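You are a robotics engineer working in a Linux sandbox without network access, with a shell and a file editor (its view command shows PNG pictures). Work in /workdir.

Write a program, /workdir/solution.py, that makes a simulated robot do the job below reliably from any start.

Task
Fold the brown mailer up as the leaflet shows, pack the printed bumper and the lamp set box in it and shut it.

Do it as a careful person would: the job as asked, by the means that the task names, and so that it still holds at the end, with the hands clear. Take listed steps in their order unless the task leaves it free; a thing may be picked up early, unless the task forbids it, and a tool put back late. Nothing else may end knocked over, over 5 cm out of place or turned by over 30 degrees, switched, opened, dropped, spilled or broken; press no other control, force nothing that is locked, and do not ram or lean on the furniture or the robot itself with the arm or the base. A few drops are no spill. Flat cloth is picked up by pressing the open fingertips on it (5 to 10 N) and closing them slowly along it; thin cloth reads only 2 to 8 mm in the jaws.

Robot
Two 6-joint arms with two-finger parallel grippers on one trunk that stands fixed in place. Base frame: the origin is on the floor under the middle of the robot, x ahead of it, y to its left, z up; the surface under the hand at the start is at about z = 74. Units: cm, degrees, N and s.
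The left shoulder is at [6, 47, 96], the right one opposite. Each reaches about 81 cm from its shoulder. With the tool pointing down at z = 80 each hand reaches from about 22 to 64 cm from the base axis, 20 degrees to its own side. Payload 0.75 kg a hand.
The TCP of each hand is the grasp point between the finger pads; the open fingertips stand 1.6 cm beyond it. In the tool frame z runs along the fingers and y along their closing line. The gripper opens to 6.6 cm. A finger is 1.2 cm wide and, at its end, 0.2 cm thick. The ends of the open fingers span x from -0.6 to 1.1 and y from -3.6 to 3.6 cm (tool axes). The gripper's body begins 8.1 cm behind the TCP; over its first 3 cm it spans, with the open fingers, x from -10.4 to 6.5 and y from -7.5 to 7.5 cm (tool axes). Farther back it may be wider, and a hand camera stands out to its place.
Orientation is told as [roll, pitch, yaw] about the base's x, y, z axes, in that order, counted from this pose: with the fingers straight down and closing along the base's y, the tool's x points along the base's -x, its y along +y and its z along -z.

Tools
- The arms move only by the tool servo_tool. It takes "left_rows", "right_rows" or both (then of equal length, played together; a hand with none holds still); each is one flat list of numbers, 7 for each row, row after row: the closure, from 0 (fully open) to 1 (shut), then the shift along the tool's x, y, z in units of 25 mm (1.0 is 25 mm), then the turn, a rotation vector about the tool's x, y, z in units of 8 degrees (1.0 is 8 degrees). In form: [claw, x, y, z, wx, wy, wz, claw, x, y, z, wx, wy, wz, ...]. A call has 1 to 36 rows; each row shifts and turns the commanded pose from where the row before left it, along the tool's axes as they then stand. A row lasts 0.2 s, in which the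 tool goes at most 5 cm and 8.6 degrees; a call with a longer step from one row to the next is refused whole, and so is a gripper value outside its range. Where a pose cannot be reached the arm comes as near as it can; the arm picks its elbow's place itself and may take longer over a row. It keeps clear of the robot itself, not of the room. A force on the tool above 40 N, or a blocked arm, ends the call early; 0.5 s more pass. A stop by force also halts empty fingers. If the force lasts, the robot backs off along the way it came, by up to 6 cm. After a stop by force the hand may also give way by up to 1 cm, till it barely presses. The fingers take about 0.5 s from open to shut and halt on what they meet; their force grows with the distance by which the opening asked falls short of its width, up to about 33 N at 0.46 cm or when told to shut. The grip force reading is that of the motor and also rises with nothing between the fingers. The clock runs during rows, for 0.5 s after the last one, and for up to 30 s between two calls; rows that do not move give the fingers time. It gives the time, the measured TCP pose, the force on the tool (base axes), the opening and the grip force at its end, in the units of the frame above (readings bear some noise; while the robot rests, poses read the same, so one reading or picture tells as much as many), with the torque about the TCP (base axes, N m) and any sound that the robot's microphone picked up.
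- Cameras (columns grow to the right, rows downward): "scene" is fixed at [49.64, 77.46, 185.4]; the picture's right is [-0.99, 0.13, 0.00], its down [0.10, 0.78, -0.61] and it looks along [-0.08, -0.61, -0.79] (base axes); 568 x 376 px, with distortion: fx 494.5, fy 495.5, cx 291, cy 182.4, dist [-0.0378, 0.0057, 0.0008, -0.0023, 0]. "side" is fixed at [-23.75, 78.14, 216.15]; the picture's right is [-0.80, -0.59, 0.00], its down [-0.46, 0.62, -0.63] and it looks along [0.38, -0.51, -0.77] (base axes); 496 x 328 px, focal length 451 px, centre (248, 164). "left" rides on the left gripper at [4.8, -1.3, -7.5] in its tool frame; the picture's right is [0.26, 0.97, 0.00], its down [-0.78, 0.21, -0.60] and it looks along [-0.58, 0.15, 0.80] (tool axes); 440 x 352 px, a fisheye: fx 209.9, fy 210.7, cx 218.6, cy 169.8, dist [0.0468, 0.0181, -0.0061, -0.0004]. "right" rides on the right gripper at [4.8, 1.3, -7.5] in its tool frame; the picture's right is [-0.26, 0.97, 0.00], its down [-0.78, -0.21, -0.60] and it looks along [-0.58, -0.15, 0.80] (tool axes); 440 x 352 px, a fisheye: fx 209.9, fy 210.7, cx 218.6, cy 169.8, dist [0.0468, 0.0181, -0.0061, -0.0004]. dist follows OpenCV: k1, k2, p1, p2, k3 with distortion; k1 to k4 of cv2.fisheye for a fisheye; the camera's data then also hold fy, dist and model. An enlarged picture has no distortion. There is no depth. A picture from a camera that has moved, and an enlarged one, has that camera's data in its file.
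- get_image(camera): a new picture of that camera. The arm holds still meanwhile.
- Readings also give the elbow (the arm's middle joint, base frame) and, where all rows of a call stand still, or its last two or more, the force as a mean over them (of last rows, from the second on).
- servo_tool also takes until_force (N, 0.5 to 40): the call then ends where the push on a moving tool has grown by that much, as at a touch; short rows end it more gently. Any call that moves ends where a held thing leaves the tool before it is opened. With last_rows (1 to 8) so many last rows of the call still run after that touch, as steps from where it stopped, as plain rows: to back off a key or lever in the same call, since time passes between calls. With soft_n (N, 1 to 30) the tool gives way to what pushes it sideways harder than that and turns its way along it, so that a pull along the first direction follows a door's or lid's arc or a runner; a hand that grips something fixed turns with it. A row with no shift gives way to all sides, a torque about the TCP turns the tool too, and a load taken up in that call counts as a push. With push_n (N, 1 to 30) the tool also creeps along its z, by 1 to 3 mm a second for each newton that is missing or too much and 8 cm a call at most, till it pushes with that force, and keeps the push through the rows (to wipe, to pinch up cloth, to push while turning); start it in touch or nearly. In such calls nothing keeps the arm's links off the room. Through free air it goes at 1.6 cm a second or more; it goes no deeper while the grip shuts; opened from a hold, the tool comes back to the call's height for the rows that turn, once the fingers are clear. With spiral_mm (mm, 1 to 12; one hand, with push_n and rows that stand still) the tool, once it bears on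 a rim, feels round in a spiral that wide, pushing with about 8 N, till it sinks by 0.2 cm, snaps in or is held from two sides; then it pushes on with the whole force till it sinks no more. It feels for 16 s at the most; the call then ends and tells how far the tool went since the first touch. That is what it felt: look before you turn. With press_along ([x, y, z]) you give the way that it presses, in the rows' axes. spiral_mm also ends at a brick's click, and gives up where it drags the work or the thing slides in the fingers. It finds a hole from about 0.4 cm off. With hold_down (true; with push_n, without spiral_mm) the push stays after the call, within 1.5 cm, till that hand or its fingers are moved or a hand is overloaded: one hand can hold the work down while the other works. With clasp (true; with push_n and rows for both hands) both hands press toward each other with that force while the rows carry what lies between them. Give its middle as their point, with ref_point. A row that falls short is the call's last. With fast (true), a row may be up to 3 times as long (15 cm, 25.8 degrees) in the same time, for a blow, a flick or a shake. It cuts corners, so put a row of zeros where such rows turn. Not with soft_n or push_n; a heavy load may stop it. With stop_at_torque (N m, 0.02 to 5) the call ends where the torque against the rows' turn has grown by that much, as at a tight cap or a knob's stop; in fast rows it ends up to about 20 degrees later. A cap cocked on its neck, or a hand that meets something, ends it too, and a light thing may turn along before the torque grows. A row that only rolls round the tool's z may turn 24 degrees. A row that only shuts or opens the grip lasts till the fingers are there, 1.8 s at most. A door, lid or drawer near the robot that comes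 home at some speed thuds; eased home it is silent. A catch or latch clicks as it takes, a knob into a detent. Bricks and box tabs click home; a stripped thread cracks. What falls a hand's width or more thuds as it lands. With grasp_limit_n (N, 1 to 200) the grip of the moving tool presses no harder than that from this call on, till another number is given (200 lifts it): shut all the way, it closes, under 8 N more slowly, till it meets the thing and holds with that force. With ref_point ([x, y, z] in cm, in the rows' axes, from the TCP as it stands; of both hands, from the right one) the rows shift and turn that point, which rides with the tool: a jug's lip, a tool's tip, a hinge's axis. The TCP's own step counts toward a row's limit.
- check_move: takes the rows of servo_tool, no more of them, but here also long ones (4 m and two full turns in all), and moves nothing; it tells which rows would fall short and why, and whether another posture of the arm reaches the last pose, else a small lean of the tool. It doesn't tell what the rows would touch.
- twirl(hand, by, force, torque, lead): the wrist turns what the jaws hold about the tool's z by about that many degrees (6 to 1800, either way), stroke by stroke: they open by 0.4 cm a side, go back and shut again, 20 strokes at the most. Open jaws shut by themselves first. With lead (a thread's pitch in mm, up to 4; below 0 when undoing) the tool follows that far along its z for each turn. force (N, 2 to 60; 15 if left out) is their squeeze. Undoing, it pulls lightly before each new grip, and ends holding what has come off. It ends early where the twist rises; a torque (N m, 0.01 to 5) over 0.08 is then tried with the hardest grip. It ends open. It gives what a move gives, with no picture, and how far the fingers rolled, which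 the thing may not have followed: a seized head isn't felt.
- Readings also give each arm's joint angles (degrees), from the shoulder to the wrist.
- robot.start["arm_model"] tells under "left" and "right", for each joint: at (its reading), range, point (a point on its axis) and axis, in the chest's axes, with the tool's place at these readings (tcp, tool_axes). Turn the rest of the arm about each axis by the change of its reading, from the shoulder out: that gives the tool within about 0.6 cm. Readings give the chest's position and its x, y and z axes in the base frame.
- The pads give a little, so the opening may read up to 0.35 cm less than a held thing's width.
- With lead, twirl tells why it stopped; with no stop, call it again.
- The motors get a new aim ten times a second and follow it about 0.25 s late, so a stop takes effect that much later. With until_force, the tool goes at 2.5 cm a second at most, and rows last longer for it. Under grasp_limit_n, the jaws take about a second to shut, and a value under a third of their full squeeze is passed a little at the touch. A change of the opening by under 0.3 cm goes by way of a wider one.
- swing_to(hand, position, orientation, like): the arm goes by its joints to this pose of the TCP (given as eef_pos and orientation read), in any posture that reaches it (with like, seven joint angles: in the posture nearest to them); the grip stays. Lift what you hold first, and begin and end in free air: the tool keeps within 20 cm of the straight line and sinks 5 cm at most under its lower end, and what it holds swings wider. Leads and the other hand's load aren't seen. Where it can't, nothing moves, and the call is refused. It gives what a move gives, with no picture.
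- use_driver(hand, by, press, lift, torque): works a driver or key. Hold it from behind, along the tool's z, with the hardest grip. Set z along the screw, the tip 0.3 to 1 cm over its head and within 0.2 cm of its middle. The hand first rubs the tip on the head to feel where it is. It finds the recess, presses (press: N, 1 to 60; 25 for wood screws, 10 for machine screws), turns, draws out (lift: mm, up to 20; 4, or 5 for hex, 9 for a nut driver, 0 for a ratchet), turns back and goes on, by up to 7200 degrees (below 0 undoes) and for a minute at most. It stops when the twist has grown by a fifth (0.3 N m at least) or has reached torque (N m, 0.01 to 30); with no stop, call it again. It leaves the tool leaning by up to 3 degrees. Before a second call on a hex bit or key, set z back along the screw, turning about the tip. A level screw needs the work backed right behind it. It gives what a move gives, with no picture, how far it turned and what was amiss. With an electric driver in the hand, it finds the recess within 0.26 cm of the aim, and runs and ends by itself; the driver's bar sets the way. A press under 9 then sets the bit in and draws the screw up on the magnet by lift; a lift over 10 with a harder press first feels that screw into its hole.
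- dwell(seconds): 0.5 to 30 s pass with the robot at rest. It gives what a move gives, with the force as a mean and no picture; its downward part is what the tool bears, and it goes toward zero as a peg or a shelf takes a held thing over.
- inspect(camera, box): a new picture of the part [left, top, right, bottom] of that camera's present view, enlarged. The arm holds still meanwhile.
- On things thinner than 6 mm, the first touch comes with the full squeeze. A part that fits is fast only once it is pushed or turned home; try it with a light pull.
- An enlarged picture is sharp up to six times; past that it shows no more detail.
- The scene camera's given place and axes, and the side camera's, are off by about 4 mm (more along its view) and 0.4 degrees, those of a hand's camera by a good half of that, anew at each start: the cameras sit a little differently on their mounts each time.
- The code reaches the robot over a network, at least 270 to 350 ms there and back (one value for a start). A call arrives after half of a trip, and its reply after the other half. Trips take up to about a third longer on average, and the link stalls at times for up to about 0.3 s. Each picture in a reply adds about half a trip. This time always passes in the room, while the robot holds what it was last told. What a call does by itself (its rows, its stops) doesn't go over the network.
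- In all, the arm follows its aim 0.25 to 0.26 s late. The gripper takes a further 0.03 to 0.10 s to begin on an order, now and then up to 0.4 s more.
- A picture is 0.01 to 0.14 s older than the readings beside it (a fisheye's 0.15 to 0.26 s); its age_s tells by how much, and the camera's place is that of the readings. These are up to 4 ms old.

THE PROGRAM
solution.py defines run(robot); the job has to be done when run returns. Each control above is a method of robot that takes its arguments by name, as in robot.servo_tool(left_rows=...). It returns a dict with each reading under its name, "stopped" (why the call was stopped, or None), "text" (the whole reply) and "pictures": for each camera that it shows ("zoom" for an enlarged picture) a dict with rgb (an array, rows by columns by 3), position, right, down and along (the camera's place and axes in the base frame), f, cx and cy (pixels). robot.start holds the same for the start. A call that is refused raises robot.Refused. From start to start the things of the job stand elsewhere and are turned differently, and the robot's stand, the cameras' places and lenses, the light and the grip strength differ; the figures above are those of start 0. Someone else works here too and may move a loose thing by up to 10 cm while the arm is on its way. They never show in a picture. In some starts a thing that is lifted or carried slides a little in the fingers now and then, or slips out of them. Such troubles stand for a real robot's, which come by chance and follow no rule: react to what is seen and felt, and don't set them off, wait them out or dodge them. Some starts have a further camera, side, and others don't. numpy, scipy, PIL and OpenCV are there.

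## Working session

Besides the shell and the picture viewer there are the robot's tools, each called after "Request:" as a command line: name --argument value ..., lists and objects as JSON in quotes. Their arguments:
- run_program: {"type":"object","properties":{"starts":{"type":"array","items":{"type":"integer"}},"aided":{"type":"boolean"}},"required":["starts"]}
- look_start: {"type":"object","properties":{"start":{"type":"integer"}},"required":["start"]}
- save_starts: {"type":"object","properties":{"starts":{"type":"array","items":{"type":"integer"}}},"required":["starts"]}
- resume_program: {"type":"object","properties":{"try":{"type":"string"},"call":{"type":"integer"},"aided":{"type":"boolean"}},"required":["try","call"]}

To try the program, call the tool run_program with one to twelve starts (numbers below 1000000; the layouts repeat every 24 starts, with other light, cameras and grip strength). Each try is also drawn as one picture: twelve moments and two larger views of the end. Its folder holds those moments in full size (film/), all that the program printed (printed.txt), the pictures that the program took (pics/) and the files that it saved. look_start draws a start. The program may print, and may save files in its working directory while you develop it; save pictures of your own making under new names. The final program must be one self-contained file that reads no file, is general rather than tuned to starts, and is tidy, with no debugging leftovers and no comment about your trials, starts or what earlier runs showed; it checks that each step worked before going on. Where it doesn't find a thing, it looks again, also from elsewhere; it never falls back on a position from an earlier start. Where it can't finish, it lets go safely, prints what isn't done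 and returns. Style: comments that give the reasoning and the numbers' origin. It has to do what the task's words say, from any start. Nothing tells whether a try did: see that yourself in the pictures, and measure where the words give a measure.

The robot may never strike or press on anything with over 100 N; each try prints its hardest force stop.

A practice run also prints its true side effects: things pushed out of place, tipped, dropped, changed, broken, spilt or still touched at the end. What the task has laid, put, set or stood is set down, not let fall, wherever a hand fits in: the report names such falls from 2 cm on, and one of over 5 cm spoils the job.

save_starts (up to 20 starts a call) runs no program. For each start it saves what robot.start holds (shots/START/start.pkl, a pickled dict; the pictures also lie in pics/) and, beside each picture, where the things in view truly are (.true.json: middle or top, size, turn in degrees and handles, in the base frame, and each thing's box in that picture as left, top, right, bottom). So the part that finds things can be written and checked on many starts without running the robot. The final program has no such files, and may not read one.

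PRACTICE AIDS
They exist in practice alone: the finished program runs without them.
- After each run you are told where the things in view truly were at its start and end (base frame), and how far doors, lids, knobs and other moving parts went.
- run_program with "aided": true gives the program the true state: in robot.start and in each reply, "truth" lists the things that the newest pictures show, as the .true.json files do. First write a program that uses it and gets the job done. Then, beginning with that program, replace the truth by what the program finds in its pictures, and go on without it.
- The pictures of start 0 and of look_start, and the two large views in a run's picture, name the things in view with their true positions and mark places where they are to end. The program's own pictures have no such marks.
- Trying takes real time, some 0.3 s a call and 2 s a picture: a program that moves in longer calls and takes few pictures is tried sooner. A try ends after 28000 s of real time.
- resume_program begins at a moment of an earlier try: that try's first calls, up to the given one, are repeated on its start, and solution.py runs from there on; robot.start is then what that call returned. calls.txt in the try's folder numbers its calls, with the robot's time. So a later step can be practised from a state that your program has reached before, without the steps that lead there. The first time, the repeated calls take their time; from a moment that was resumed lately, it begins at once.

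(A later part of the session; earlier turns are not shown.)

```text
truly, at the start (base frame, cm): brown mailer middle [34.3, -2.3, 74.1], turned -84.0 degrees; printed bumper middle [43.9, 26.1, 74.8], turned 50.0 degrees; brown mailer inside top [34.7, -2.2, 74.3], turned -84.0 degrees; lamp set box middle [49.0, -30.9, 74.9], turned -170.0 degrees; brown mailer right inner wall middle [36.3, -20.3, 74.1], turned to -0.0 degrees (shut 90.0, open 0.0); brown mailer right wall top middle [35.9, -17.2, 74.1], turned to -0.0 degrees (shut 90.0, open 0.0); brown mailer right outer wall middle [35.6, -14.0, 74.1], turned to -0.0 degrees (shut 90.0, open 0.0); brown mailer right back ear middle [43.3, -12.1, 74.1], turned to 0.0 degrees (shut 90.0, open 0.0); brown mailer right front ear middle [27.6, -13.8, 74.1], turned to -0.0 degrees (shut 90.0, open 0.0); brown mailer left outer wall middle [33.1, 9.4, 74.1], turned to -0.0 degrees (shut 90.0, open 0.0); brown mailer left wall top middle [32.7, 12.6, 74.1], turned to -0.0 degrees (shut 90.0, open 0.0); brown mailer left back ear middle [41.0, 9.3, 74.1], turned to 0.0 degrees (shut 90.0, open 0.0); brown mailer left inner wall middle [32.4, 15.8, 74.1], turned to -0.0 degrees (shut 90.0, open 0.0); brown mailer left front ear middle [25.3, 7.6, 74.1], turned to -0.0 degrees (shut 90.0, open 0.0); brown mailer right lid wing middle [51.3, -10.3, 74.1], turned to 0.0 degrees (shut 90.0, open 0.0); brown mailer back wall middle [42.3, -1.4, 74.1], turned to -0.0 degrees (shut 90.0, open 0.0)
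truly, at the end (base frame, cm): brown mailer middle [37.5, -0.9, 74.1], turned -87.0 degrees; lamp set box middle [39.9, -3.3, 75.2], turned -86.0 degrees; brown mailer left wall top middle [37.1, 7.6, 80.0], turned to 81.4 degrees (shut 90.0, open 0.0); brown mailer left outer wall middle [37.1, 8.0, 77.1], turned to 89.6 degrees (shut 90.0, open 0.0); brown mailer left inner wall middle [37.1, 7.3, 77.2], turned to 97.8 degrees (shut 90.0, open 0.0); brown mailer left lid wing middle [37.2, 6.8, 77.6], turned to 91.9 degrees (shut 90.0, open 0.0); brown mailer right wall top middle [37.8, -9.4, 80.0], turned to 82.7 degrees (shut 90.0, open 0.0); brown mailer right outer wall middle [37.9, -9.7, 77.1], turned to 89.6 degrees (shut 90.0, open 0.0); brown mailer right inner wall middle [37.8, -9.0, 77.2], turned to 96.6 degrees (shut 90.0, open 0.0); brown mailer right lid wing middle [37.9, -8.2, 77.6], turned to 100.0 degrees (shut 90.0, open 0.0); brown mailer lid middle [37.5, -0.9, 79.7], turned to 91.3 degrees (shut 90.0, open 0.0); brown mailer back wall middle [42.5, -0.6, 77.1], turned to 91.3 degrees (shut 90.0, open 0.0); brown mailer tuck flap middle [32.6, -1.1, 76.9], turned to 88.2 degrees (shut 90.0, open 0.0); brown mailer front wall middle [32.3, -1.1, 77.0], turned to 89.0 degrees (shut 90.0, open 0.0); mailer leaflet middle [72.8, 14.4, 87.3], turned -80.0 degrees; beadlock ring middle [35.5, 52.5, 74.3], turned -90.0 degrees
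truly, parts that move: brown mailer right inner wall turns from 90 (shut) to 0 (open) degrees: -0 at the start, -0 to 101.2 on the way, 96.6 at the end; brown mailer right wall top turns from 90 (shut) to 0 (open) degrees: -0 at the start, -0.6 to 94.9 on the way, 82.7 at the end; brown mailer right outer wall turns from 90 (shut) to 0 (open) degrees: -0 at the start, -8.1 to 91 on the way, 89.6 at the end; brown mailer right back ear turns from 90 (shut) to 0 (open) degrees: 0 at the start, -20.6 to 172 on the way, 89.8 at the end; brown mailer right front ear turns from 90 (shut) to 0 (open) degrees: -0 at the start, -5.6 to 172 on the way, 89.5 at the end; brown mailer left outer wall turns from 90 (shut) to 0 (open) degrees: -0 at the start, -0 to 90.8 on the way, 89.6 at the end; brown mailer left wall top turns from 90 (shut) to 0 (open) degrees: -0 at the start, -2.1 to 96.2 on the way, 81.4 at the end; brown mailer left back ear turns from 90 (shut) to 0 (open) degrees: 0 at the start, -75 to 172 on the way, 89.5 at the end

start 66: the program ran to its end; ended at 915 s after 447 calls; force stops 0; side effects: none; picture: runs/076_start66/film.png
truly, at the start (base frame, cm): brown mailer middle [37.1, 3.1, 74.1], turned -72.0 degrees; printed bumper middle [35.9, 35.3, 74.8], turned -14.0 degrees; brown mailer inside top [37.5, 3.2, 74.3], turned -72.0 degrees; lamp set box middle [36.4, -25.1, 74.9], turned -59.0 degrees; brown mailer left lid wing middle [49.4, 17.2, 74.1], turned to 0.0 degrees (shut 90.0, open 0.0); brown mailer left back ear middle [41.4, 15.7, 74.1], turned to 0.0 degrees (shut 90.0, open 0.0); brown mailer left inner wall middle [31.6, 20.4, 74.1], turned to -0.0 degrees (shut 90.0, open 0.0); brown mailer left wall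 top middle [32.6, 17.4, 74.1], turned to -0.0 degrees (shut 90.0, open 0.0); brown mailer left outer wall middle [33.5, 14.3, 74.1], turned to -0.0 degrees (shut 90.0, open 0.0); brown mailer right front ear middle [32.8, -9.6, 74.1], turned to -0.0 degrees (shut 90.0, open 0.0); brown mailer front wall middle [29.4, 0.7, 74.1], turned to 0.0 degrees (shut 90.0, open 0.0); front rim half middle [45.0, 52.5, 75.3], turned -75.0 degrees; brown mailer lid middle [52.3, 7.9, 74.1], turned to -0.0 degrees (shut 90.0, open 0.0); brown mailer right outer wall middle [40.6, -8.1, 74.1], turned to -0.0 degrees (shut 90.0, open 0.0); brown mailer back wall middle [44.8, 5.5, 74.1], turned to -0.0 degrees (shut 90.0, open 0.0); brown mailer right wall top middle [41.6, -11.2, 74.1], turned to 0.0 degrees (shut 90.0, open 0.0)
truly, at the end (base frame, cm): brown mailer middle [38.4, -0.5, 74.1], turned -89.0 degrees; printed bumper middle [36.7, -1.2, 75.1], turned -92.0 degrees; brown mailer inside top [38.8, -0.5, 74.3], turned -89.0 degrees; lamp set box middle [40.6, -3.0, 75.2], turned -90.0 degrees; brown mailer left wall top middle [38.3, 8.0, 80.0], turned to 80.4 degrees (shut 90.0, open 0.0); brown mailer left outer wall middle [38.3, 8.3, 77.1], turned to 89.6 degrees (shut 90.0, open 0.0); brown mailer left inner wall middle [38.3, 7.6, 77.2], turned to 98.8 degrees (shut 90.0, open 0.0); brown mailer right wall top middle [38.5, -9.1, 80.0], turned to 81.8 degrees (shut 90.0, open 0.0); brown mailer left lid wing middle [38.4, 7.0, 77.6], turned to 94.7 degrees (shut 90.0, open 0.0); brown mailer right outer wall middle [38.5, -9.4, 77.1], turned to 89.6 degrees (shut 90.0, open 0.0); brown mailer right inner wall middle [38.5, -8.7, 77.2], turned to 97.4 degrees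 (shut 90.0, open 0.0); brown mailer right lid wing middle [38.5, -8.1, 77.6], turned to 92.7 degrees (shut 90.0, open 0.0); brown mailer lid middle [38.4, -0.5, 79.7], turned to 91.3 degrees (shut 90.0, open 0.0); brown mailer tuck flap middle [33.5, -0.6, 76.9], turned to 88.2 degrees (shut 90.0, open 0.0); brown mailer front wall middle [33.1, -0.6, 77.0], turned to 88.2 degrees (shut 90.0, open 0.0); brown mailer back wall middle [43.4, -0.5, 77.1], turned to 91.3 degrees (shut 90.0, open 0.0)
truly, parts that move: brown mailer left lid wing turns from 90 (shut) to 0 (open) degrees: 0 at the start, 0 to 172 on the way, 94.7 at the end; brown mailer left back ear turns from 90 (shut) to 0 (open) degrees: 0 at the start, -74.7 to 172 on the way, 89.5 at the end; brown mailer left inner wall turns from 90 (shut) to 0 (open) degrees: -0 at the start, -0 to 109.4 on the way, 98.8 at the end; brown mailer left wall top turns from 90 (shut) to 0 (open) degrees: -0 at the start, -1.3 to 101.8 on the way, 80.4 at the end; brown mailer left outer wall turns from 90 (shut) to 0 (open) degrees: -0 at the start, -0 to 90.9 on the way, 89.6 at the end; brown mailer right front ear turns from 90 (shut) to 0 (open) degrees: -0 at the start, -6.3 to 172 on the way, 89.5 at the end; brown mailer front wall turns from 90 (shut) to 0 (open) degrees: 0 at the start, -0.1 to 139.2 on the way, 88.2 at the end; brown mailer lid turns from 90 (shut) to 0 (open) degrees: -0 at the start, -63.9 to 91.4 on the way, 91.3 at the end

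start 68: the program ran to its end; ended at 970 s after 467 calls; force stops 1, the hardest at 40 N; side effects: none; picture: runs/076_start68/film.png
truly, at the start (base frame, cm): brown mailer middle [31.3, -2.0, 74.1], turned -71.0 degrees; printed bumper middle [24.6, 24.6, 74.8], turned -27.0 degrees; brown mailer inside top [31.7, -1.9, 74.3], turned -71.0 degrees; lamp set box middle [27.0, -28.6, 74.9], turned 114.0 degrees; brown mailer left back ear middle [35.4, 10.7, 74.1], turned to 0.0 degrees (shut 90.0, open 0.0); brown mailer left wall top middle [26.6, 12.2, 74.1], turned to -0.0 degrees (shut 90.0, open 0.0); brown mailer left outer wall middle [27.6, 9.1, 74.1], turned to -0.0 degrees (shut 90.0, open 0.0); brown mailer left inner wall middle [25.6, 15.1, 74.1], turned to -0.0 degrees (shut 90.0, open 0.0); brown mailer left lid wing middle [43.4, 12.3, 74.1], turned to 0.0 degrees (shut 90.0, open 0.0); brown mailer right front ear middle [27.3, -14.7, 74.1], turned to -0.0 degrees (shut 90.0, open 0.0); brown mailer right wall top middle [36.1, -16.3, 74.1], turned to -0.0 degrees (shut 90.0, open 0.0); brown mailer right outer wall middle [35.1, -13.2, 74.1], turned to -0.0 degrees (shut 90.0, open 0.0); brown mailer right inner wall middle [37.1, -19.2, 74.1], turned to -0.0 degrees (shut 90.0, open 0.0); brown mailer back wall middle [39.0, 0.5, 74.1], turned to -0.0 degrees (shut 90.0, open 0.0); brown mailer left front ear middle [20.4, 5.6, 74.1], turned to -0.0 degrees (shut 90.0, open 0.0); brown mailer lid middle [46.5, 3.0, 74.1], turned to -0.0 degrees (shut 90.0, open 0.0)
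truly, at the end (base frame, cm): brown mailer middle [38.0, -0.8, 74.1], turned -88.0 degrees; printed bumper middle [36.3, -0.4, 75.1], turned -91.0 degrees; brown mailer inside top [38.4, -0.7, 74.3], turned -88.0 degrees; lamp set box middle [40.2, -3.3, 75.2], turned 91.0 degrees; brown mailer left wall top middle [37.7, 7.8, 80.0], turned to 83.0 degrees (shut 90.0, open 0.0); brown mailer left outer wall middle [37.7, 8.1, 77.1], turned to 89.6 degrees (shut 90.0, open 0.0); brown mailer left inner wall middle [37.8, 7.4, 77.2], turned to 96.2 degrees (shut 90.0, open 0.0); brown mailer right wall top middle [38.2, -9.3, 80.0], turned to 84.4 degrees (shut 90.0, open 0.0); brown mailer left lid wing middle [37.9, 6.8, 77.6], turned to 93.6 degrees (shut 90.0, open 0.0); brown mailer right outer wall middle [38.2, -9.6, 77.1], turned to 89.6 degrees (shut 90.0, open 0.0); brown mailer right inner wall middle [38.2, -8.9, 77.2], turned to 94.9 degrees (shut 90.0, open 0.0); brown mailer right lid wing middle [38.3, -8.1, 77.6], turned to 100.1 degrees (shut 90.0, open 0.0); brown mailer lid middle [38.0, -0.8, 79.7], turned to 91.4 degrees (shut 90.0, open 0.0); brown mailer back wall middle [43.1, -0.6, 77.1], turned to 91.3 degrees (shut 90.0, open 0.0); brown mailer tuck flap middle [33.1, -0.9, 76.9], turned to 88.2 degrees (shut 90.0, open 0.0); brown mailer front wall middle [32.8, -0.9, 77.0], turned to 89.0 degrees (shut 90.0, open 0.0)
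truly, parts that move: brown mailer left back ear turns from 90 (shut) to 0 (open) degrees: 0 at the start, -74.2 to 172 on the way, 89.5 at the end; brown mailer left wall top turns from 90 (shut) to 0 (open) degrees: -0 at the start, -1.3 to 97.2 on the way, 83 at the end; brown mailer left outer wall turns from 90 (shut) to 0 (open) degrees: -0 at the start, -0 to 90.6 on the way, 89.6 at the end; brown mailer left inner wall turns from 90 (shut) to 0 (open) degrees: -0 at the start, -0 to 108.7 on the way, 96.2 at the end; brown mailer left lid wing turns from 90 (shut) to 0 (open) degrees: 0 at the start, 0 to 172 on the way, 93.6 at the end; brown mailer right front ear turns from 90 (shut) to 0 (open) degrees: -0 at the start, -5.6 to 172 on the way, 89.6 at the end; brown mailer right wall top turns from 90 (shut) to 0 (open) degrees: -0 at the start, -0.6 to 97.7 on the way, 84.4 at the end; brown mailer right outer wall turns from 90 (shut) to 0 (open) degrees: -0 at the start, -8.8 to 90.6 on the way, 89.6 at the end

start 71: the program ran to its end; ended at 958 s after 472 calls; force stops 0; side effects: none; picture: runs/076_start71/film.png
truly, at the start (base frame, cm): brown mailer middle [34.7, 4.3, 74.1], turned 166.0 degrees; printed bumper middle [30.8, 33.9, 74.8], turned -56.0 degrees; brown mailer inside top [34.6, 3.9, 74.3], turned 166.0 degrees; lamp set box middle [34.0, -32.3, 74.9], turned 17.0 degrees; brown mailer lid middle [30.8, -11.2, 74.1], turned to -0.0 degrees (shut 90.0, open 0.0); brown mailer tuck flap middle [29.0, -18.4, 74.1], turned to -0.0 degrees (shut 90.0, open 0.0); brown mailer left lid wing middle [40.3, -13.6, 74.1], turned to 0.0 degrees (shut 90.0, open 0.0); brown mailer back wall middle [32.7,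 -3.5, 74.1], turned to -0.0 degrees (shut 90.0, open 0.0); brown mailer front wall middle [36.6, 12.1, 74.1], turned to 0.0 degrees (shut 90.0, open 0.0); brown mailer right lid wing middle [21.3, -8.8, 74.1], turned to 0.0 degrees (shut 90.0, open 0.0); brown mailer left back ear middle [43.2, -6.0, 74.1], turned to 0.0 degrees (shut 90.0, open 0.0); brown mailer left front ear middle [47.0, 9.4, 74.1], turned to -0.0 degrees (shut 90.0, open 0.0); brown mailer right back ear middle [22.3, -0.8, 74.1], turned to 0.0 degrees (shut 90.0, open 0.0); brown mailer right front ear middle [26.1, 14.6, 74.1], turned to -0.0 degrees (shut 90.0, open 0.0); front rim half middle [40.0, 47.5, 75.3], turned -75.0 degrees; brown mailer left outer wall middle [46.1, 1.5, 74.1], turned to -0.0 degrees (shut 90.0, open 0.0)
truly, at the end (base frame, cm): brown mailer middle [38.4, -0.2, 74.1], turned -88.0 degrees; printed bumper middle [36.7, -0.9, 75.1], turned -90.0 degrees; lamp set box middle [40.4, -2.9, 75.2], turned 92.0 degrees; brown mailer left wall top middle [38.1, 8.3, 80.0], turned to 86.2 degrees (shut 90.0, open 0.0); brown mailer left outer wall middle [38.1, 8.7, 77.1], turned to 89.5 degrees (shut 90.0, open 0.0); brown mailer left inner wall middle [38.1, 7.9, 77.2], turned to 93.1 degrees (shut 90.0, open 0.0); brown mailer left lid wing middle [38.2, 7.4, 77.6], turned to 93.6 degrees (shut 90.0, open 0.0); brown mailer right wall top middle [38.6, -8.7, 80.0], turned to 81.8 degrees (shut 90.0, open 0.0); brown mailer right outer wall middle [38.6, -9.0, 77.1], turned to 89.6 degrees (shut 90.0, open 0.0); brown mailer right inner wall middle [38.6, -8.3, 77.2], turned to 97.4 degrees (shut 90.0, open 0.0); brown mailer lid middle [38.4, -0.2, 79.7], turned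 to 91.3 degrees (shut 90.0, open 0.0); brown mailer back wall middle [43.4, 0.0, 77.1], turned to 91.3 degrees (shut 90.0, open 0.0); brown mailer tuck flap middle [33.5, -0.4, 76.9], turned to 88.2 degrees (shut 90.0, open 0.0); brown mailer front wall middle [33.2, -0.4, 77.0], turned to 89.0 degrees (shut 90.0, open 0.0); front rim half middle [40.0, 47.5, 75.3], turned -75.0 degrees; beadlock ring middle [30.5, 47.5, 74.3], turned -90.0 degrees
truly, parts that move: brown mailer lid turns from 90 (shut) to 0 (open) degrees: -0 at the start, -54.9 to 91.4 on the way, 91.3 at the end; brown mailer tuck flap turns from 90 (shut) to 0 (open) degrees: -0 at the start, -0 to 116.2 on the way, 88.2 at the end; brown mailer left lid wing turns from 90 (shut) to 0 (open) degrees: 0 at the start, 0 to 172 on the way, 93.6 at the end; brown mailer back wall turns from 90 (shut) to 0 (open) degrees: -0 at the start, -0.1 to 145.6 on the way, 91.3 at the end; brown mailer front wall turns from 90 (shut) to 0 (open) degrees: 0 at the start, 0 to 138.5 on the way, 89 at the end; brown mailer right lid wing turns from 90 (shut) to 0 (open) degrees: 0 at the start, 0 to 172 on the way, 100.5 at the end; brown mailer left back ear turns from 90 (shut) to 0 (open) degrees: 0 at the start, -75.1 to 172 on the way, 89.5 at the end; brown mailer left front ear turns from 90 (shut) to 0 (open) degrees: -0 at the start, -39.3 to 172 on the way, 89.5 at the end
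```

```bash
cd /workdir; for d in runs/076_*; do echo "$d $(grep -E 'MODE|DONE|UNFIN' $d/log.txt | tr '\n' ' ') $(grep STATE $d/log.txt | tail -1 | cut -c9-100)"; done
```

```text
runs/076_start49 DONE   B91 F89 Lbe90 Lfe90 Li99 Lo90 Lt81 Lw93 Rbe90 Rfe90 Ri96 Ro90 Rt83 Rw100 lid91 tuck88 (arra
runs/076_start50 DONE   B91 F83 Lbe90 Lfe90 Li98 Lo90 Lt81 Lw95 Rbe91 Rfe90 Ri98 Ro90 Rt81 Rw100 lid91 tuck88 (arra
runs/076_start55 UNFINISHED the front wall could not be gripped   B91 F90 Lbe90 Lfe90 Li96 Lo90 Lt83 Lw23 Rbe89 Rfe90 Ri85 Ro90 Rt94 Rw81 lid4 tuck79 (array(
runs/076_start58 DONE   B91 F88 Lbe90 Lfe90 Li96 Lo90 Lt83 Lw92 Rbe90 Rfe90 Ri95 Ro90 Rt84 Rw100 lid91 tuck88 (arra
runs/076_start60 DONE   B91 F88 Lbe90 Lfe90 Li97 Lo90 Lt82 Lw92 Rbe90 Rfe90 Ri96 Ro90 Rt83 Rw97 lid91 tuck88 (array
runs/076_start61 DONE   B91 F89 Lbe90 Lfe90 Li97 Lo90 Lt82 Lw92 Rbe91 Rfe90 Ri86 Ro90 Rt94 Rw89 lid91 tuck88 (array
runs/076_start63 DONE   B91 F89 Lbe90 Lfe90 Li93 Lo90 Lt86 Lw94 Rbe91 Rfe90 Ri86 Ro90 Rt94 Rw89 lid91 tuck88 (array
runs/076_start64 DONE   B91 F89 Lbe90 Lfe90 Li95 Lo90 Lt84 Lw97 Rbe91 Rfe90 Ri93 Ro90 Rt86 Rw100 lid91 tuck88 (arra
runs/076_start65 DONE   B91 F89 Lbe90 Lfe90 Li98 Lo90 Lt81 Lw92 Rbe90 Rfe90 Ri97 Ro90 Rt83 Rw100 lid91 tuck88 (arra
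runs/076_start66 DONE   B91 F88 Lbe90 Lfe90 Li99 Lo90 Lt80 Lw95 Rbe91 Rfe90 Ri97 Ro90 Rt82 Rw93 lid91 tuck88 (array
runs/076_start68 DONE   B91 F89 Lbe90 Lfe90 Li96 Lo90 Lt83 Lw94 Rbe91 Rfe90 Ri95 Ro90 Rt84 Rw100 lid91 tuck88 (arra
runs/076_start71 DONE   B91 F89 Lbe90 Lfe90 Li93 Lo90 Lt86 Lw94 Rbe91 Rfe90 Ri97 Ro90 Rt82 Rw100 lid91 tuck88 (arra
```

```bash
cd /workdir && sed -n '/MARK roll_sides/,$p' runs/076_start55/log.txt | grep -vE "spot|packed:|lift_item|lay_|withdraw|carry" | cut -c1-190 | tail -90
```

```text
383 inspect_tray:2 |l 0.1,19.9,12.7 e0.1,-0.1,-0.3 F7,-5,2 w6.59 |r -0.0,-19.6,13.2 e-0.0,0.4,0.2 F13,10,-2 w6.60 |box 0.3,0.2 0
385 look l ok q0.98 n28 m0.0,0.1,0.2 r0.1,-0.0,0.1 |box 0.3,0.3 0.2
385 look r ok q1.01 n31 m-0.2,-0.1,0.1 r-0.1,-0.1,-0.2 |box 0.3,0.3 0.0
388 found printed bumper [50.6 32.6] 136 ([50.4, 33.4, 74.8], 136.0)
395 lifted printed bumper ((2.8, 0, 0), np.float64(0.0689977659942258)) 2.29
396 bring:2 |l -1.7,25.1,4.7 e0.3,0.1,0.2 F11,-9,-7 w2.29 |box 0.3,0.3 0
397 look r ok q1.01 n30 m-0.2,0.0,0.0 r-0.1,-0.1,-0.2 |box 0.2,0.3 -0.1
398 bring:5 |l -1.5,3.3,7.7 e0.0,0.3,-0.4 F-12,20,-1 w2.29 |box 0.2,0.3 -0
404 packed printed bumper True
   ITEM printed bumper [-1.6  0.2  1.1] 89 0
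   ITEM lamp set box [ 1.9 -2.2  1.2] 90 0
   STATE B84 F90 Lbe89 Lfe90 Li97 Lo90 Lt82 Lw92 Rbe90 Rfe90 Ri91 Ro90 Rt88 Rw81 lid-33 tuck57 (array([37.7, -1.1, 74.1]), 1.0, 0)
MARK pack_both 404
   clock 830.1
405 inspect_tray:2 |l -0.1,20.0,13.3 e-0.1,0.0,0.3 F13,-8,-2 w6.60 |r -0.1,-20.1,12.8 e-0.1,-0.1,-0.2 F-14,-6,-1 w6.60 |box -0.0,0.3 -0
407 look l ok q0.97 n28 m0.1,-0.1,0.0 r0.1,-0.3,0.2 |box 0.2,0.2 -0.3
407 look r ok q1.04 n29 m-0.1,-0.0,0.1 r-0.1,-0.3,-0.2 |box 0.2,0.1 -0.3
408 over:2 |r -3.9,-20.1,14.2 e0.1,-0.1,0.2 F11,8,-3 w6.60 |box 0.2,0.1 -0
409 hold_rim:4 |r 0.3,-8.7,8.9 e0.3,-0.2,-0.1 F-12,-7,4 w6.60 |box 0.2,0.1 -0
410 hold_rim:6 |r 0.1,-8.6,6.4 e0.1,-0.1,0.0 F4,1,5 w6.60 |box 0.2,0.1 -0
411 pressed |r 0.3,-8.2,6.3 e0.3,0.3,-0.1 F-5,-7,20 w6.60 |box 0.5,0.4 -0
412 shut:19 |l 16.3,15.1,14.6 e-0.1,0.1,-0.5 F-17,4,3 w2.99 |box 0.5,0.5 -0
413 shut:21 |l 16.6,1.6,14.7 e0.2,-0.4,-0.3 F-18,11,4 w2.99 |box 0.5,0.5 -0
414 shut:22 |l 4.6,1.7,14.9 e0.2,-0.3,-0.3 F19,-11,-5 w5.79 |box 0.5,0.5 -0 B86 Rbe91 lid14 tuck58 !! lrail~tuck 0.5@14/15
415 shut:23 |l -0.9,1.9,13.1 e1.0,-0.1,0.1 F2,3,-3 w6.24 |box -0.7,1.1 8 B91 lid24 tuck71 !! lrail~lid 0.9@7/8
416 shut:27 |l -1.8,1.7,12.2 e0.6,-0.3,0.3 F3,-2,0 w5.96 |box -1.0,1.2 9 Ri87 Rt92 tuck92
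417 shut:27 |l -1.7,1.7,11.3 e0.6,-0.3,0.3 F14,-17,3 w5.19 |box -1.1,1.2 10 Ri85 Rt94 lid26 tuck112
418 shut:27 |l -1.4,1.8,10.6 e0.7,-0.2,0.3 F11,-16,2 w4.35 |box -1.4,1.3 11 tuck131
419 shut:27 |l -1.1,1.8,10.1 e0.7,-0.2,0.4 F7,-15,-0 w4.09 |box -1.5,1.4 12 lid24 tuck137
420 shut:27 |l -1.0,1.9,9.2 e1.3,-0.1,0.5 F5,-2,11 w3.92 |box -1.8,1.4 14 lid26
421 shut:27 |l -0.5,1.9,9.2 e2.1,-0.1,1.6 F11,-4,16 w3.92 |box -2.0,1.4 15 Ri84 tuck139
422 shut:28 |l -2.6,2.3,8.9 e1.6,0.3,-0.1 F-9,19,4 w6.07 |box -5.1,0.7 23 t1 Rbe90 lid-21 tuck103 !! lcam~tuck 0.7@4/12; lcam~lid 0.7@8/12
423 shut:30 |l -3.2,2.3,7.8 e1.4,0.3,0.3 F-11,26,10 w6.29 |box -5.0,0.7 23 t1 lid-10 !! lrail~lid 0.1@0/3; lcam~tuck 0.1@2/3; lrail~tuck 0.1@2/3
424 shut:30 |l -3.2,2.0,7.5 e1.5,-0.0,1.0 F15,-13,7 w6.30 |box -4.8,0.6 21 Ri85 lid-3 tuck121 !! lrail~tuck 0.0@1/2; lcam~lid 0.2@0/2
425 shut:30 |l -3.2,1.7,7.4 e1.5,-0.3,1.8 F9,-9,13 w6.32 |box -4.8,0.6 21 lid2 tuck125 !! lrail~tuck 0.1@0/2; lcam~Lw 0.2@0/2; lwrist~lid 0.3@1/2; lcam~lid 0.1@1/2
427 shut:32 |l -3.0,2.1,7.6 e1.6,0.1,0.4 F-10,21,8 w6.33 |box -4.7,0.5 21 lid-7 tuck118 !! lrail~lid 0.2@0/8; lcam~lid 0.2@0/8; lwrist~tuck 0.6@0/8; lrail~tuck 0.2@4/8; lcam~Lw 0.1@4/8
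428 shut:33 |l -3.8,2.2,11.0 e0.8,0.2,-1.2 F2,1,-12 w6.29 |box -6.2,0.9 28 t10 lid-10 tuck91 !! lrail~tuck 0.3@0/4; lcam~tuck 0.2@0/4
429 is_shut:2 |l 0.2,19.6,12.9 e0.2,-0.4,-0.1 F12,-9,-2 w6.52 |box -6.2,1.0 28 t7 B89 Lw7 lid-3 tuck79
430 is_shut False
   STATE B89 F90 Lbe89 Lfe90 Li97 Lo90 Lt83 Lw9 Rbe89 Rfe90 Ri85 Ro90 Rt94 Rw81 lid-3 tuck79 (array([31.3, -0.4, 75.3]), 29.0, 7)
431 reopen:5 |l -4.9,15.6,9.0 e0.3,-0.4,-0.1 F3,-4,5 w0.00 |box -6.2,1.0 28 t8 Lw9
432 reopen:7 |l -4.7,5.1,8.8 e0.5,0.1,-0.3 F-5,11,5 w0.00 |box -7.3,0.4 36 t11 B91 Lw23 lid12 !! lrail~Lw 0.2@6/7
433 reopen:8 |l 14.7,5.0,10.4 e-0.2,0.0,-0.3 F-18,8,5 w0.00 |box -7.4,0.4 36 t12 lid4
435 reopen:10 |l 7.2,16.0,16.3 e-0.2,-0.0,-0.1 F13,-6,-7 w0.00 |box -7.4,0.6 36 t15
   STOP 436 stopped in row 1 (right hand): the force on the tool changed by as much as was asked; the commanded pose now lies on the row's line, as far along as the tool got []
436 relax:3 |r 1.1,-8.1,6.0 e0.0,0.0,0.0 F-3,-0,0 w6.63 |box -7.5,0.6 36 t15
437 close:9 |r -0.1,-12.0,8.8 e-0.1,0.0,-0.2 F12,9,-9 w6.63 |box -6.9,0.2 32
438 over:2 |r -4.1,-20.2,14.0 e-0.1,-0.2,0.0 F13,11,-1 w6.63 |box -6.9,0.2 32
439 inspect_tray:2 |l -0.0,20.1,13.0 e-0.0,0.1,0.0 F-1,1,-10 w6.59 |r -0.1,-20.1,12.9 e-0.1,-0.1,-0.1 F-13,-7,1 w6.63 |box -6.9,0.2 32
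441 look l BAD q0.33 n32 m2.4,3.1,-0.4 r2.1,-0.5,-2.8 |box -6.9,0.2 31.7
441 look r BAD q0.28 n30 m1.0,-0.8,-0.2 r-0.0,0.3,-1.0 |box -6.9,0.2 31.7
443 look l BAD q0.34 n30 m-5.1,-2.1,0.2 r-1.0,-0.5,4.4 |box 0.1,0.4 1.7
443 look r ok q0.93 n22 m0.1,-0.3,0.0 r-0.1,0.0,-0.8 |box 0.3,0.0 0.9
   STOP 444 None ['left hand out of reach, approached as far as the arm can: row 28 (row 28: joint 6 at its end (1 is at the shoulder); short by 0.1 cm and 6.0 degrees)']
   TEXT 444 left hand out of reach, approached as far as the arm can: row 28 (row 28: joint 6 at its end (1 is at the shoulder); short by 0.1 cm and 6.0 degrees)
444 over:2 |l -3.7,19.9,14.0 e0.0,0.0,0.0 F-3,-10,-5 w4.00 |box 0.3,0.0 1 !! IK l d37.1 [40, 1, 116, -4, 41, -176] [75, 9, 123, 18, 47, 169]
   STOP 445 None ['left hand out of reach, approached as far as the arm can: row 1 (row 1: joint 6 at its end (1 is at the shoulder); short by 2.0 cm and 3.0 degrees)']
445 grab:8 |l -3.6,18.1,14.0 e0.0,0.0,0.0 F3,13,-1 w4.05 |box 0.3,0.0 1 !! IK l d50.5 [70, 8, 78, -4, 47, -179] [73, 36, 116, -2, 58, 178]
   STOP 446 None ['left hand out of reach, approached as far as the arm can: row 1 (row 1: joint 6 at its end (1 is at the shoulder); short by 1.1 cm and 2.0 degrees)']
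446 grab:10 |l -3.6,17.1,13.2 e0.0,0.0,0.0 F2,12,2 w4.49 |box 0.3,0.0 1 !! IK l d49.9 [70, 7, 80, -3, 45, -180] [72, 42, 117, -2, 50, 178]; lrail~tuck 0.3@8/22; lfing~plat 0.4@8/22
447 grab:13 |l -3.7,16.9,21.1 e-0.1,-0.3,-0.1 F-1,0,-9 w3.96 |box 0.3,0.0 1 !! IK l d39.6 [72, -1, 110, -2, 46, 174] [72, 6, 118, -2, 61, 175]
   STOP 448 None ['left hand out of reach, approached as far as the arm can: row 3 (row 3: joint 6 at its end (1 is at the shoulder); short by 3.0 cm and 1.0 degrees)']
448 over:2 |l -3.5,18.5,16.3 e0.0,0.0,0.0 F0,-3,6 w6.55 |box 0.3,0.0 1 !! IK l d36.7 [73, -1, 117, -4, 47, 19] [75, 1, 123, -3, 54, 178]
449 inspect_side:1 |l 0.1,20.3,12.6 e0.1,0.3,-0.4 F-4,-13,-3 w6.55 |box 0.3,0.0 1
450 look l ok q0.99 n26 m0.3,0.3,0.5 r0.0,0.1,-0.9 |box 0.4,0.0 0.5
   STOP 451 None ['left hand out of reach, approached as far as the arm can: row 24 (row 24: joint 6 at its end (1 is at the shoulder); short by 0.1 cm and 6.0 degrees)']
451 over:2 |l -4.2,20.0,13.9 e0.0,0.0,0.0 F-3,-7,-6 w3.97 |box 0.4,0.0 0 !! IK l d34.6 [72, -1, 122, -6, 39, -175] [75, 2, 128, -4, 47, 170]
   STOP 452 None ['left hand out of reach, approached as far as the arm can: row 1 (row 1: joint 6 at its end (1 is at the shoulder); short by 1.9 cm and 3.0 degrees)']
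452 grab:8 |l -4.0,18.3,14.1 e0.0,0.0,0.0 F2,14,-0 w4.06 |box 0.4,0.0 0 !! IK l d50.6 [70, 8, 78, -3, 47, -178] [74, 36, 116, -2, 58, 178]
   STOP 453 None ['left hand out of reach, approached as far as the arm can: row 2 (row 2: joint 6 at its end (1 is at the shoulder); short by 2.0 cm and 3.0 degrees)']
453 grab:10 |l -3.7,16.4,12.6 e0.0,0.0,0.0 F2,13,1 w4.46 |box 0.4,0.0 0 !! IK l d50.0 [70, 7, 80, -2, 45, -180] [73, 42, 117, -2, 50, 178]; lrail~tuck 0.2@8/22; lfing~plat 0.3@8/22
454 grab:13 |l -3.9,16.1,20.4 e-0.2,-0.3,-0.2 F0,-0,-9 w3.99 |box 0.4,0.0 0 !! IK l d40.0 [72, 1, 109, -1, 46, 174] [72, 8, 117, 0, 61, 174]
   STOP 455 None ['left hand out of reach, approached as far as the arm can: row 1 (row 1: joint 6 at its end (1 is at the shoulder); short by 2.2 cm and 1.0 degrees)']
455 over:2 |l -3.8,16.7,19.2 e0.0,0.0,0.0 F-3,-16,0 w5.25 |box 0.4,0.0 0 !! IK l d37.0 [73, 0, 116, -4, 47, 20] [75, 2, 123, -2, 54, 180]
456 inspect_side:1 |l 0.0,20.1,13.5 e0.0,0.1,0.5 F-4,-13,-2 w6.57 |box 0.4,0.0 0
457 look l ok q1.00 n27 m-0.1,0.0,0.4 r0.1,0.2,-0.1 |box 0.4,0.0 0.6
   STOP 458 None ['left hand out of reach, approached as far as the arm can: row 24 (row 24: joint 6 at its end (1 is at the shoulder); short by 0.1 cm and 6.0 degrees)']
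458 over:2 |l -4.1,20.0,14.0 e0.0,0.0,0.0 F-5,-14,-1 w4.03 |box 0.4,0.0 1 !! IK l d34.5 [72, -1, 122, -6, 39, -175] [75, 2, 127, -4, 47, 170]
   STOP 459 None ['left hand out of reach, approached as far as the arm can: row 1 (row 1: joint 6 at its end (1 is at the shoulder); short by 2.0 cm and 3.0 degrees)']
459 grab:8 |l -3.9,18.2,13.9 e0.0,0.0,0.0 F2,13,-2 w4.06 |box 0.4,0.0 1 !! IK l d50.6 [70, 8, 78, -3, 47, -179] [73, 36, 116, -2, 58, 178]
   STOP 460 None ['left hand out of reach, approached as far as the arm can: row 1 (row 1: joint 6 at its end (1 is at the shoulder); short by 1.0 cm and 1.0 degrees)']
460 grab:10 |l -3.9,17.2,13.2 e0.0,0.0,0.0 F2,12,1 w4.46 |box 0.4,0.0 1 !! IK l d50.0 [70, 7, 80, -2, 45, -180] [73, 42, 117, -2, 50, 178]; lrail~tuck 0.3@8/22; lfing~plat 0.3@8/22
461 grab:13 |l -3.9,17.2,21.0 e-0.0,-0.1,-0.2 F-1,-0,-9 w3.97 |box 0.4,0.0 1 !! IK l d39.6 [72, -1, 110, -1, 46, 174] [72, 6, 118, -1, 62, 174]
   STOP 462 None ['left hand out of reach, approached as far as the arm can: row 2 (row 2: joint 6 at its end (1 is at the shoulder); short by 1.0 cm and 1.0 degrees)']
462 over:2 |l -3.6,18.2,18.1 e0.0,0.0,0.0 F-0,-3,6 w5.25 |box 0.4,0.0 1 !! IK l d36.7 [73, 0, 117, -4, 47, 20] [75, 2, 123, -2, 54, 179]
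463 inspect_side:1 |l 0.2,20.1,12.6 e0.2,0.1,-0.4 F-3,-14,-3 w6.54 |box 0.4,0.0 1
464 look l ok q0.98 n28 m-0.2,0.1,0.4 r0.0,-0.0,0.3 |box 0.4,0.2 0.8
UNFINISHED the front wall could not be gripped
   STATE B91 F90 Lbe90 Lfe90 Li96 Lo90 Lt83 Lw23 Rbe89 Rfe90 Ri85 Ro90 Rt94 Rw81 lid4 tuck79 (array([30.6, -1.2, 74.1]), 33.0, 0)
   TEXT 465 3.55 times; it has an f, cx and cy of its own
```

View /workdir/runs/076_start55/film.png

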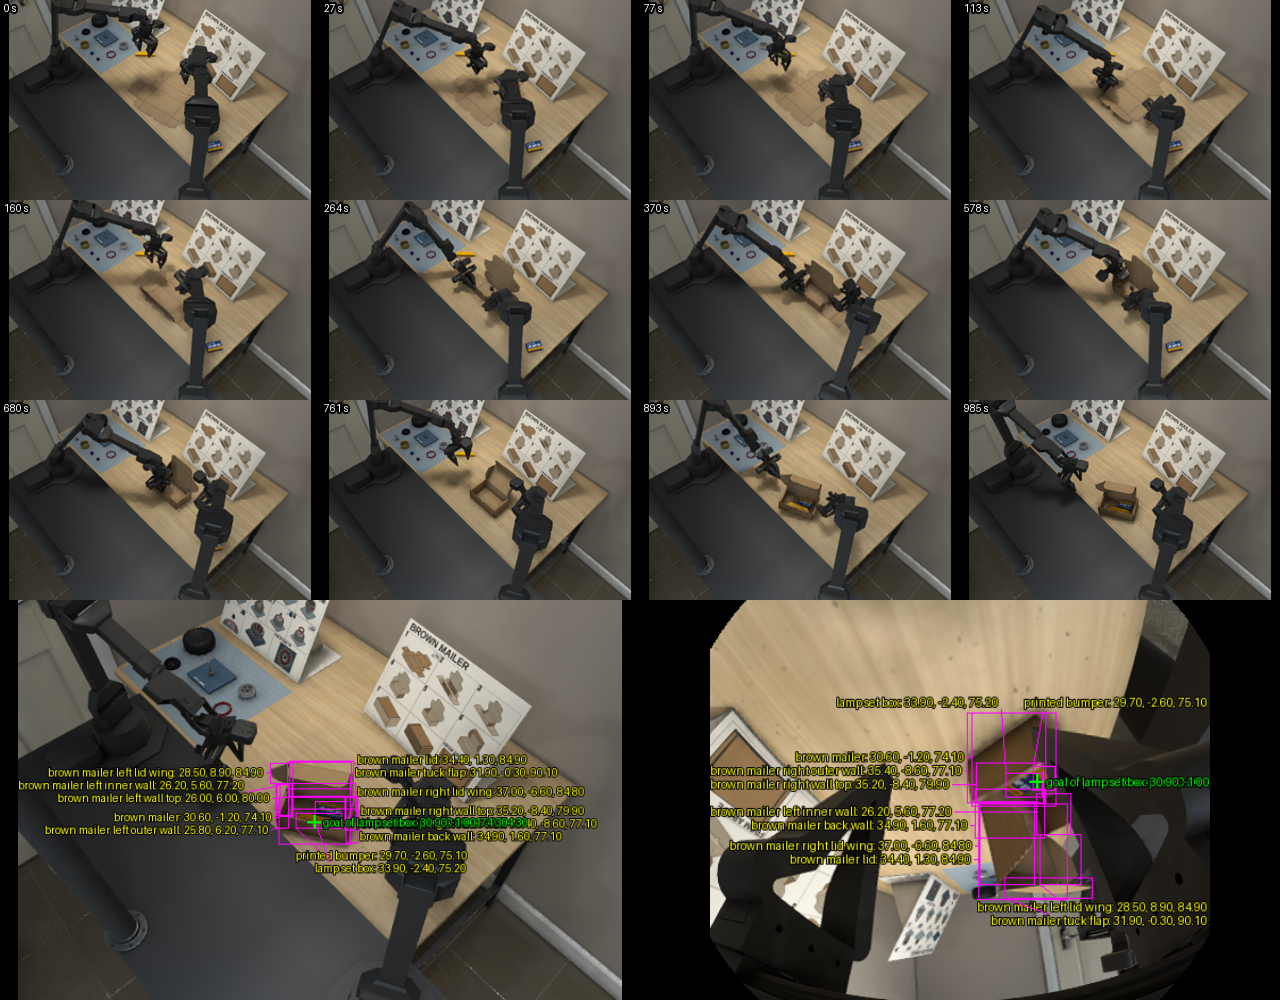

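```bash
cd /workdir && grep -nE "Rw[0-9]|!!" runs/076_start55/log.txt | sed -n '1,200p' | awk -F: '$1>330' | grep -vE " (shut|reopen|over|grab):" | cut -c1-200 | tail -40; echo; for d in runs/07[0-6]_*; do grep -q "MARK pack_both" $d/log.txt && echo -n "$(grep -B1 'MARK fold_lid' $d/log.txt | grep -oE '[LR]w[0-9]+' | tr '\n' ' ')> $(grep -B1 'MARK pack_both' $d/log.txt | grep -oE '[LR]w[0-9]+' | tr '\n' ' ')| "; done
```

```text
345:318 relax:3 |r -5.2,-0.5,2.9 e0.0,0.0,0.0 F3,2,0 w0.19 |box 0.4,0.6 -0 !! rrail~Ro 0.6@2/3
361:334 sweep:15 |r 5.0,-7.9,10.0 e0.3,-0.2,-0.2 F-11,-12,6 w6.53 |box 0.2,-0.1 0 t1 B91 Rw97 lid2
362:335 sweep:17 |r 4.8,-5.8,10.1 e-0.0,0.0,-0.3 F-13,-11,7 w5.46 |box 0.2,-0.1 0 Rw130 lid-2
363:336 sweep:18 |r 5.1,-5.6,10.2 e0.1,-0.2,-0.3 F-15,-10,5 w1.28 |box 0.2,-0.1 0 Rw158 lid-0
364:337 sweep:19 |r 5.4,-5.6,10.3 e0.1,-0.2,-0.2 F-14,-9,7 w0.51 |box 0.2,-0.1 0 Rw172
365:339 sweep:25 |r 3.9,-15.9,13.7 e-0.1,0.1,-0.1 F14,6,-9 w2.99 |box 0.2,-0.1 1 B83 Lw92 Rw81
379:   STATE B84 F91 Lbe89 Lfe90 Li97 Lo90 Lt82 Lw92 Rbe89 Rfe90 Ri91 Ro90 Rt88 Rw81 lid-33 tuck57 (array([37.9, -1. , 74.2]), 1.0, 0)
385:   STATE B84 F91 Lbe89 Lfe90 Li97 Lo90 Lt82 Lw92 Rbe89 Rfe90 Ri91 Ro90 Rt88 Rw81 lid-33 tuck57 (array([37.9, -1.1, 74.1]), 1.0, 0)
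445:   STATE B84 F90 Lbe89 Lfe90 Li97 Lo90 Lt82 Lw92 Rbe90 Rfe90 Ri91 Ro90 Rt88 Rw81 lid-33 tuck57 (array([37.7, -1.1, 74.1]), 1.0, 0)
473:   STATE B89 F90 Lbe89 Lfe90 Li97 Lo90 Lt83 Lw9 Rbe89 Rfe90 Ri85 Ro90 Rt94 Rw81 lid-3 tuck79 (array([31.3, -0.4, 75.3]), 29.0, 7)
522:   STATE B91 F90 Lbe90 Lfe90 Li96 Lo90 Lt83 Lw23 Rbe89 Rfe90 Ri85 Ro90 Rt94 Rw81 lid4 tuck79 (array([30.6, -1.2, 74.1]), 33.0, 0)

Lw93 Rw101 > Lw93 Rw101 | Lw94 Rw81 > Lw94 Rw81 | Lw92 Rw100 > Lw92 Rw100 | Lw92 Rw100 > Lw92 Rw100 | Lw93 Rw100 > Lw93 Rw100 | Lw92 Rw87 > Lw92 Rw87 | Lw90 Rw100 > Lw90 Rw100 | Lw95 Rw100 > Lw95 Rw100 | Lw93 Rw99 > Lw93 Rw99 | Lw92 Rw100 > Lw92 Rw100 | Lw92 Rw100 > Lw92 Rw100 | Lw92 Rw100 > Lw92 Rw100 | Lw91 Rw85 > Lw91 Rw85 | Lw91 Rw97 > Lw91 Rw97 | Lw94 Rw99 > Lw94 Rw99 | Lw93 Rw100 > Lw93 Rw100 | Lw93 Rw100 > Lw93 Rw100 | Lw94 Rw95 > Lw94 Rw95 | Lw91 Rw90 > Lw91 Rw90 | Lw92 Rw100 > Lw92 Rw100 | Lw92 Rw100 > Lw92 Rw100 | Lw92 Rw95 > Lw92 Rw95 | Lw95 Rw96 > Lw95 Rw96 | Lw91 Rw80 > Lw91 Rw80 | Lw93 Rw84 > Lw93 Rw84 | Lw93 Rw81 > Lw93 Rw81 | Lw92 Rw100 > Lw92 Rw100 | Lw93 Rw101 > Lw93 Rw101 | Lw92 Rw100 > Lw92 Rw100 | Lw94 Rw100 > Lw94 Rw100 | Lw92 Rw101 > Lw92 Rw101 | Lw93 Rw81 > Lw93 Rw81 | Lw93 Rw80 > Lw93 Rw80 | Lw92 Rw100 > Lw92 Rw100 | Lw93 Rw100 > Lw93 Rw100 | Lw95 Rw100 > Lw95 Rw100 | Lw92 Rw81 > Lw92 Rw81 | Lw92 Rw100 > Lw92 Rw100 | Lw92 Rw97 > Lw92 Rw97 | Lw92 Rw81 > Lw92 Rw81 | Lw94 Rw85 > Lw94 Rw85 | Lw97 Rw100 > Lw97 Rw100 | Lw92 Rw100 > Lw92 Rw100 | Lw95 Rw93 > Lw95 Rw93 | Lw94 Rw100 > Lw94 Rw100 | Lw94 Rw101 > Lw94 Rw101 | 
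```

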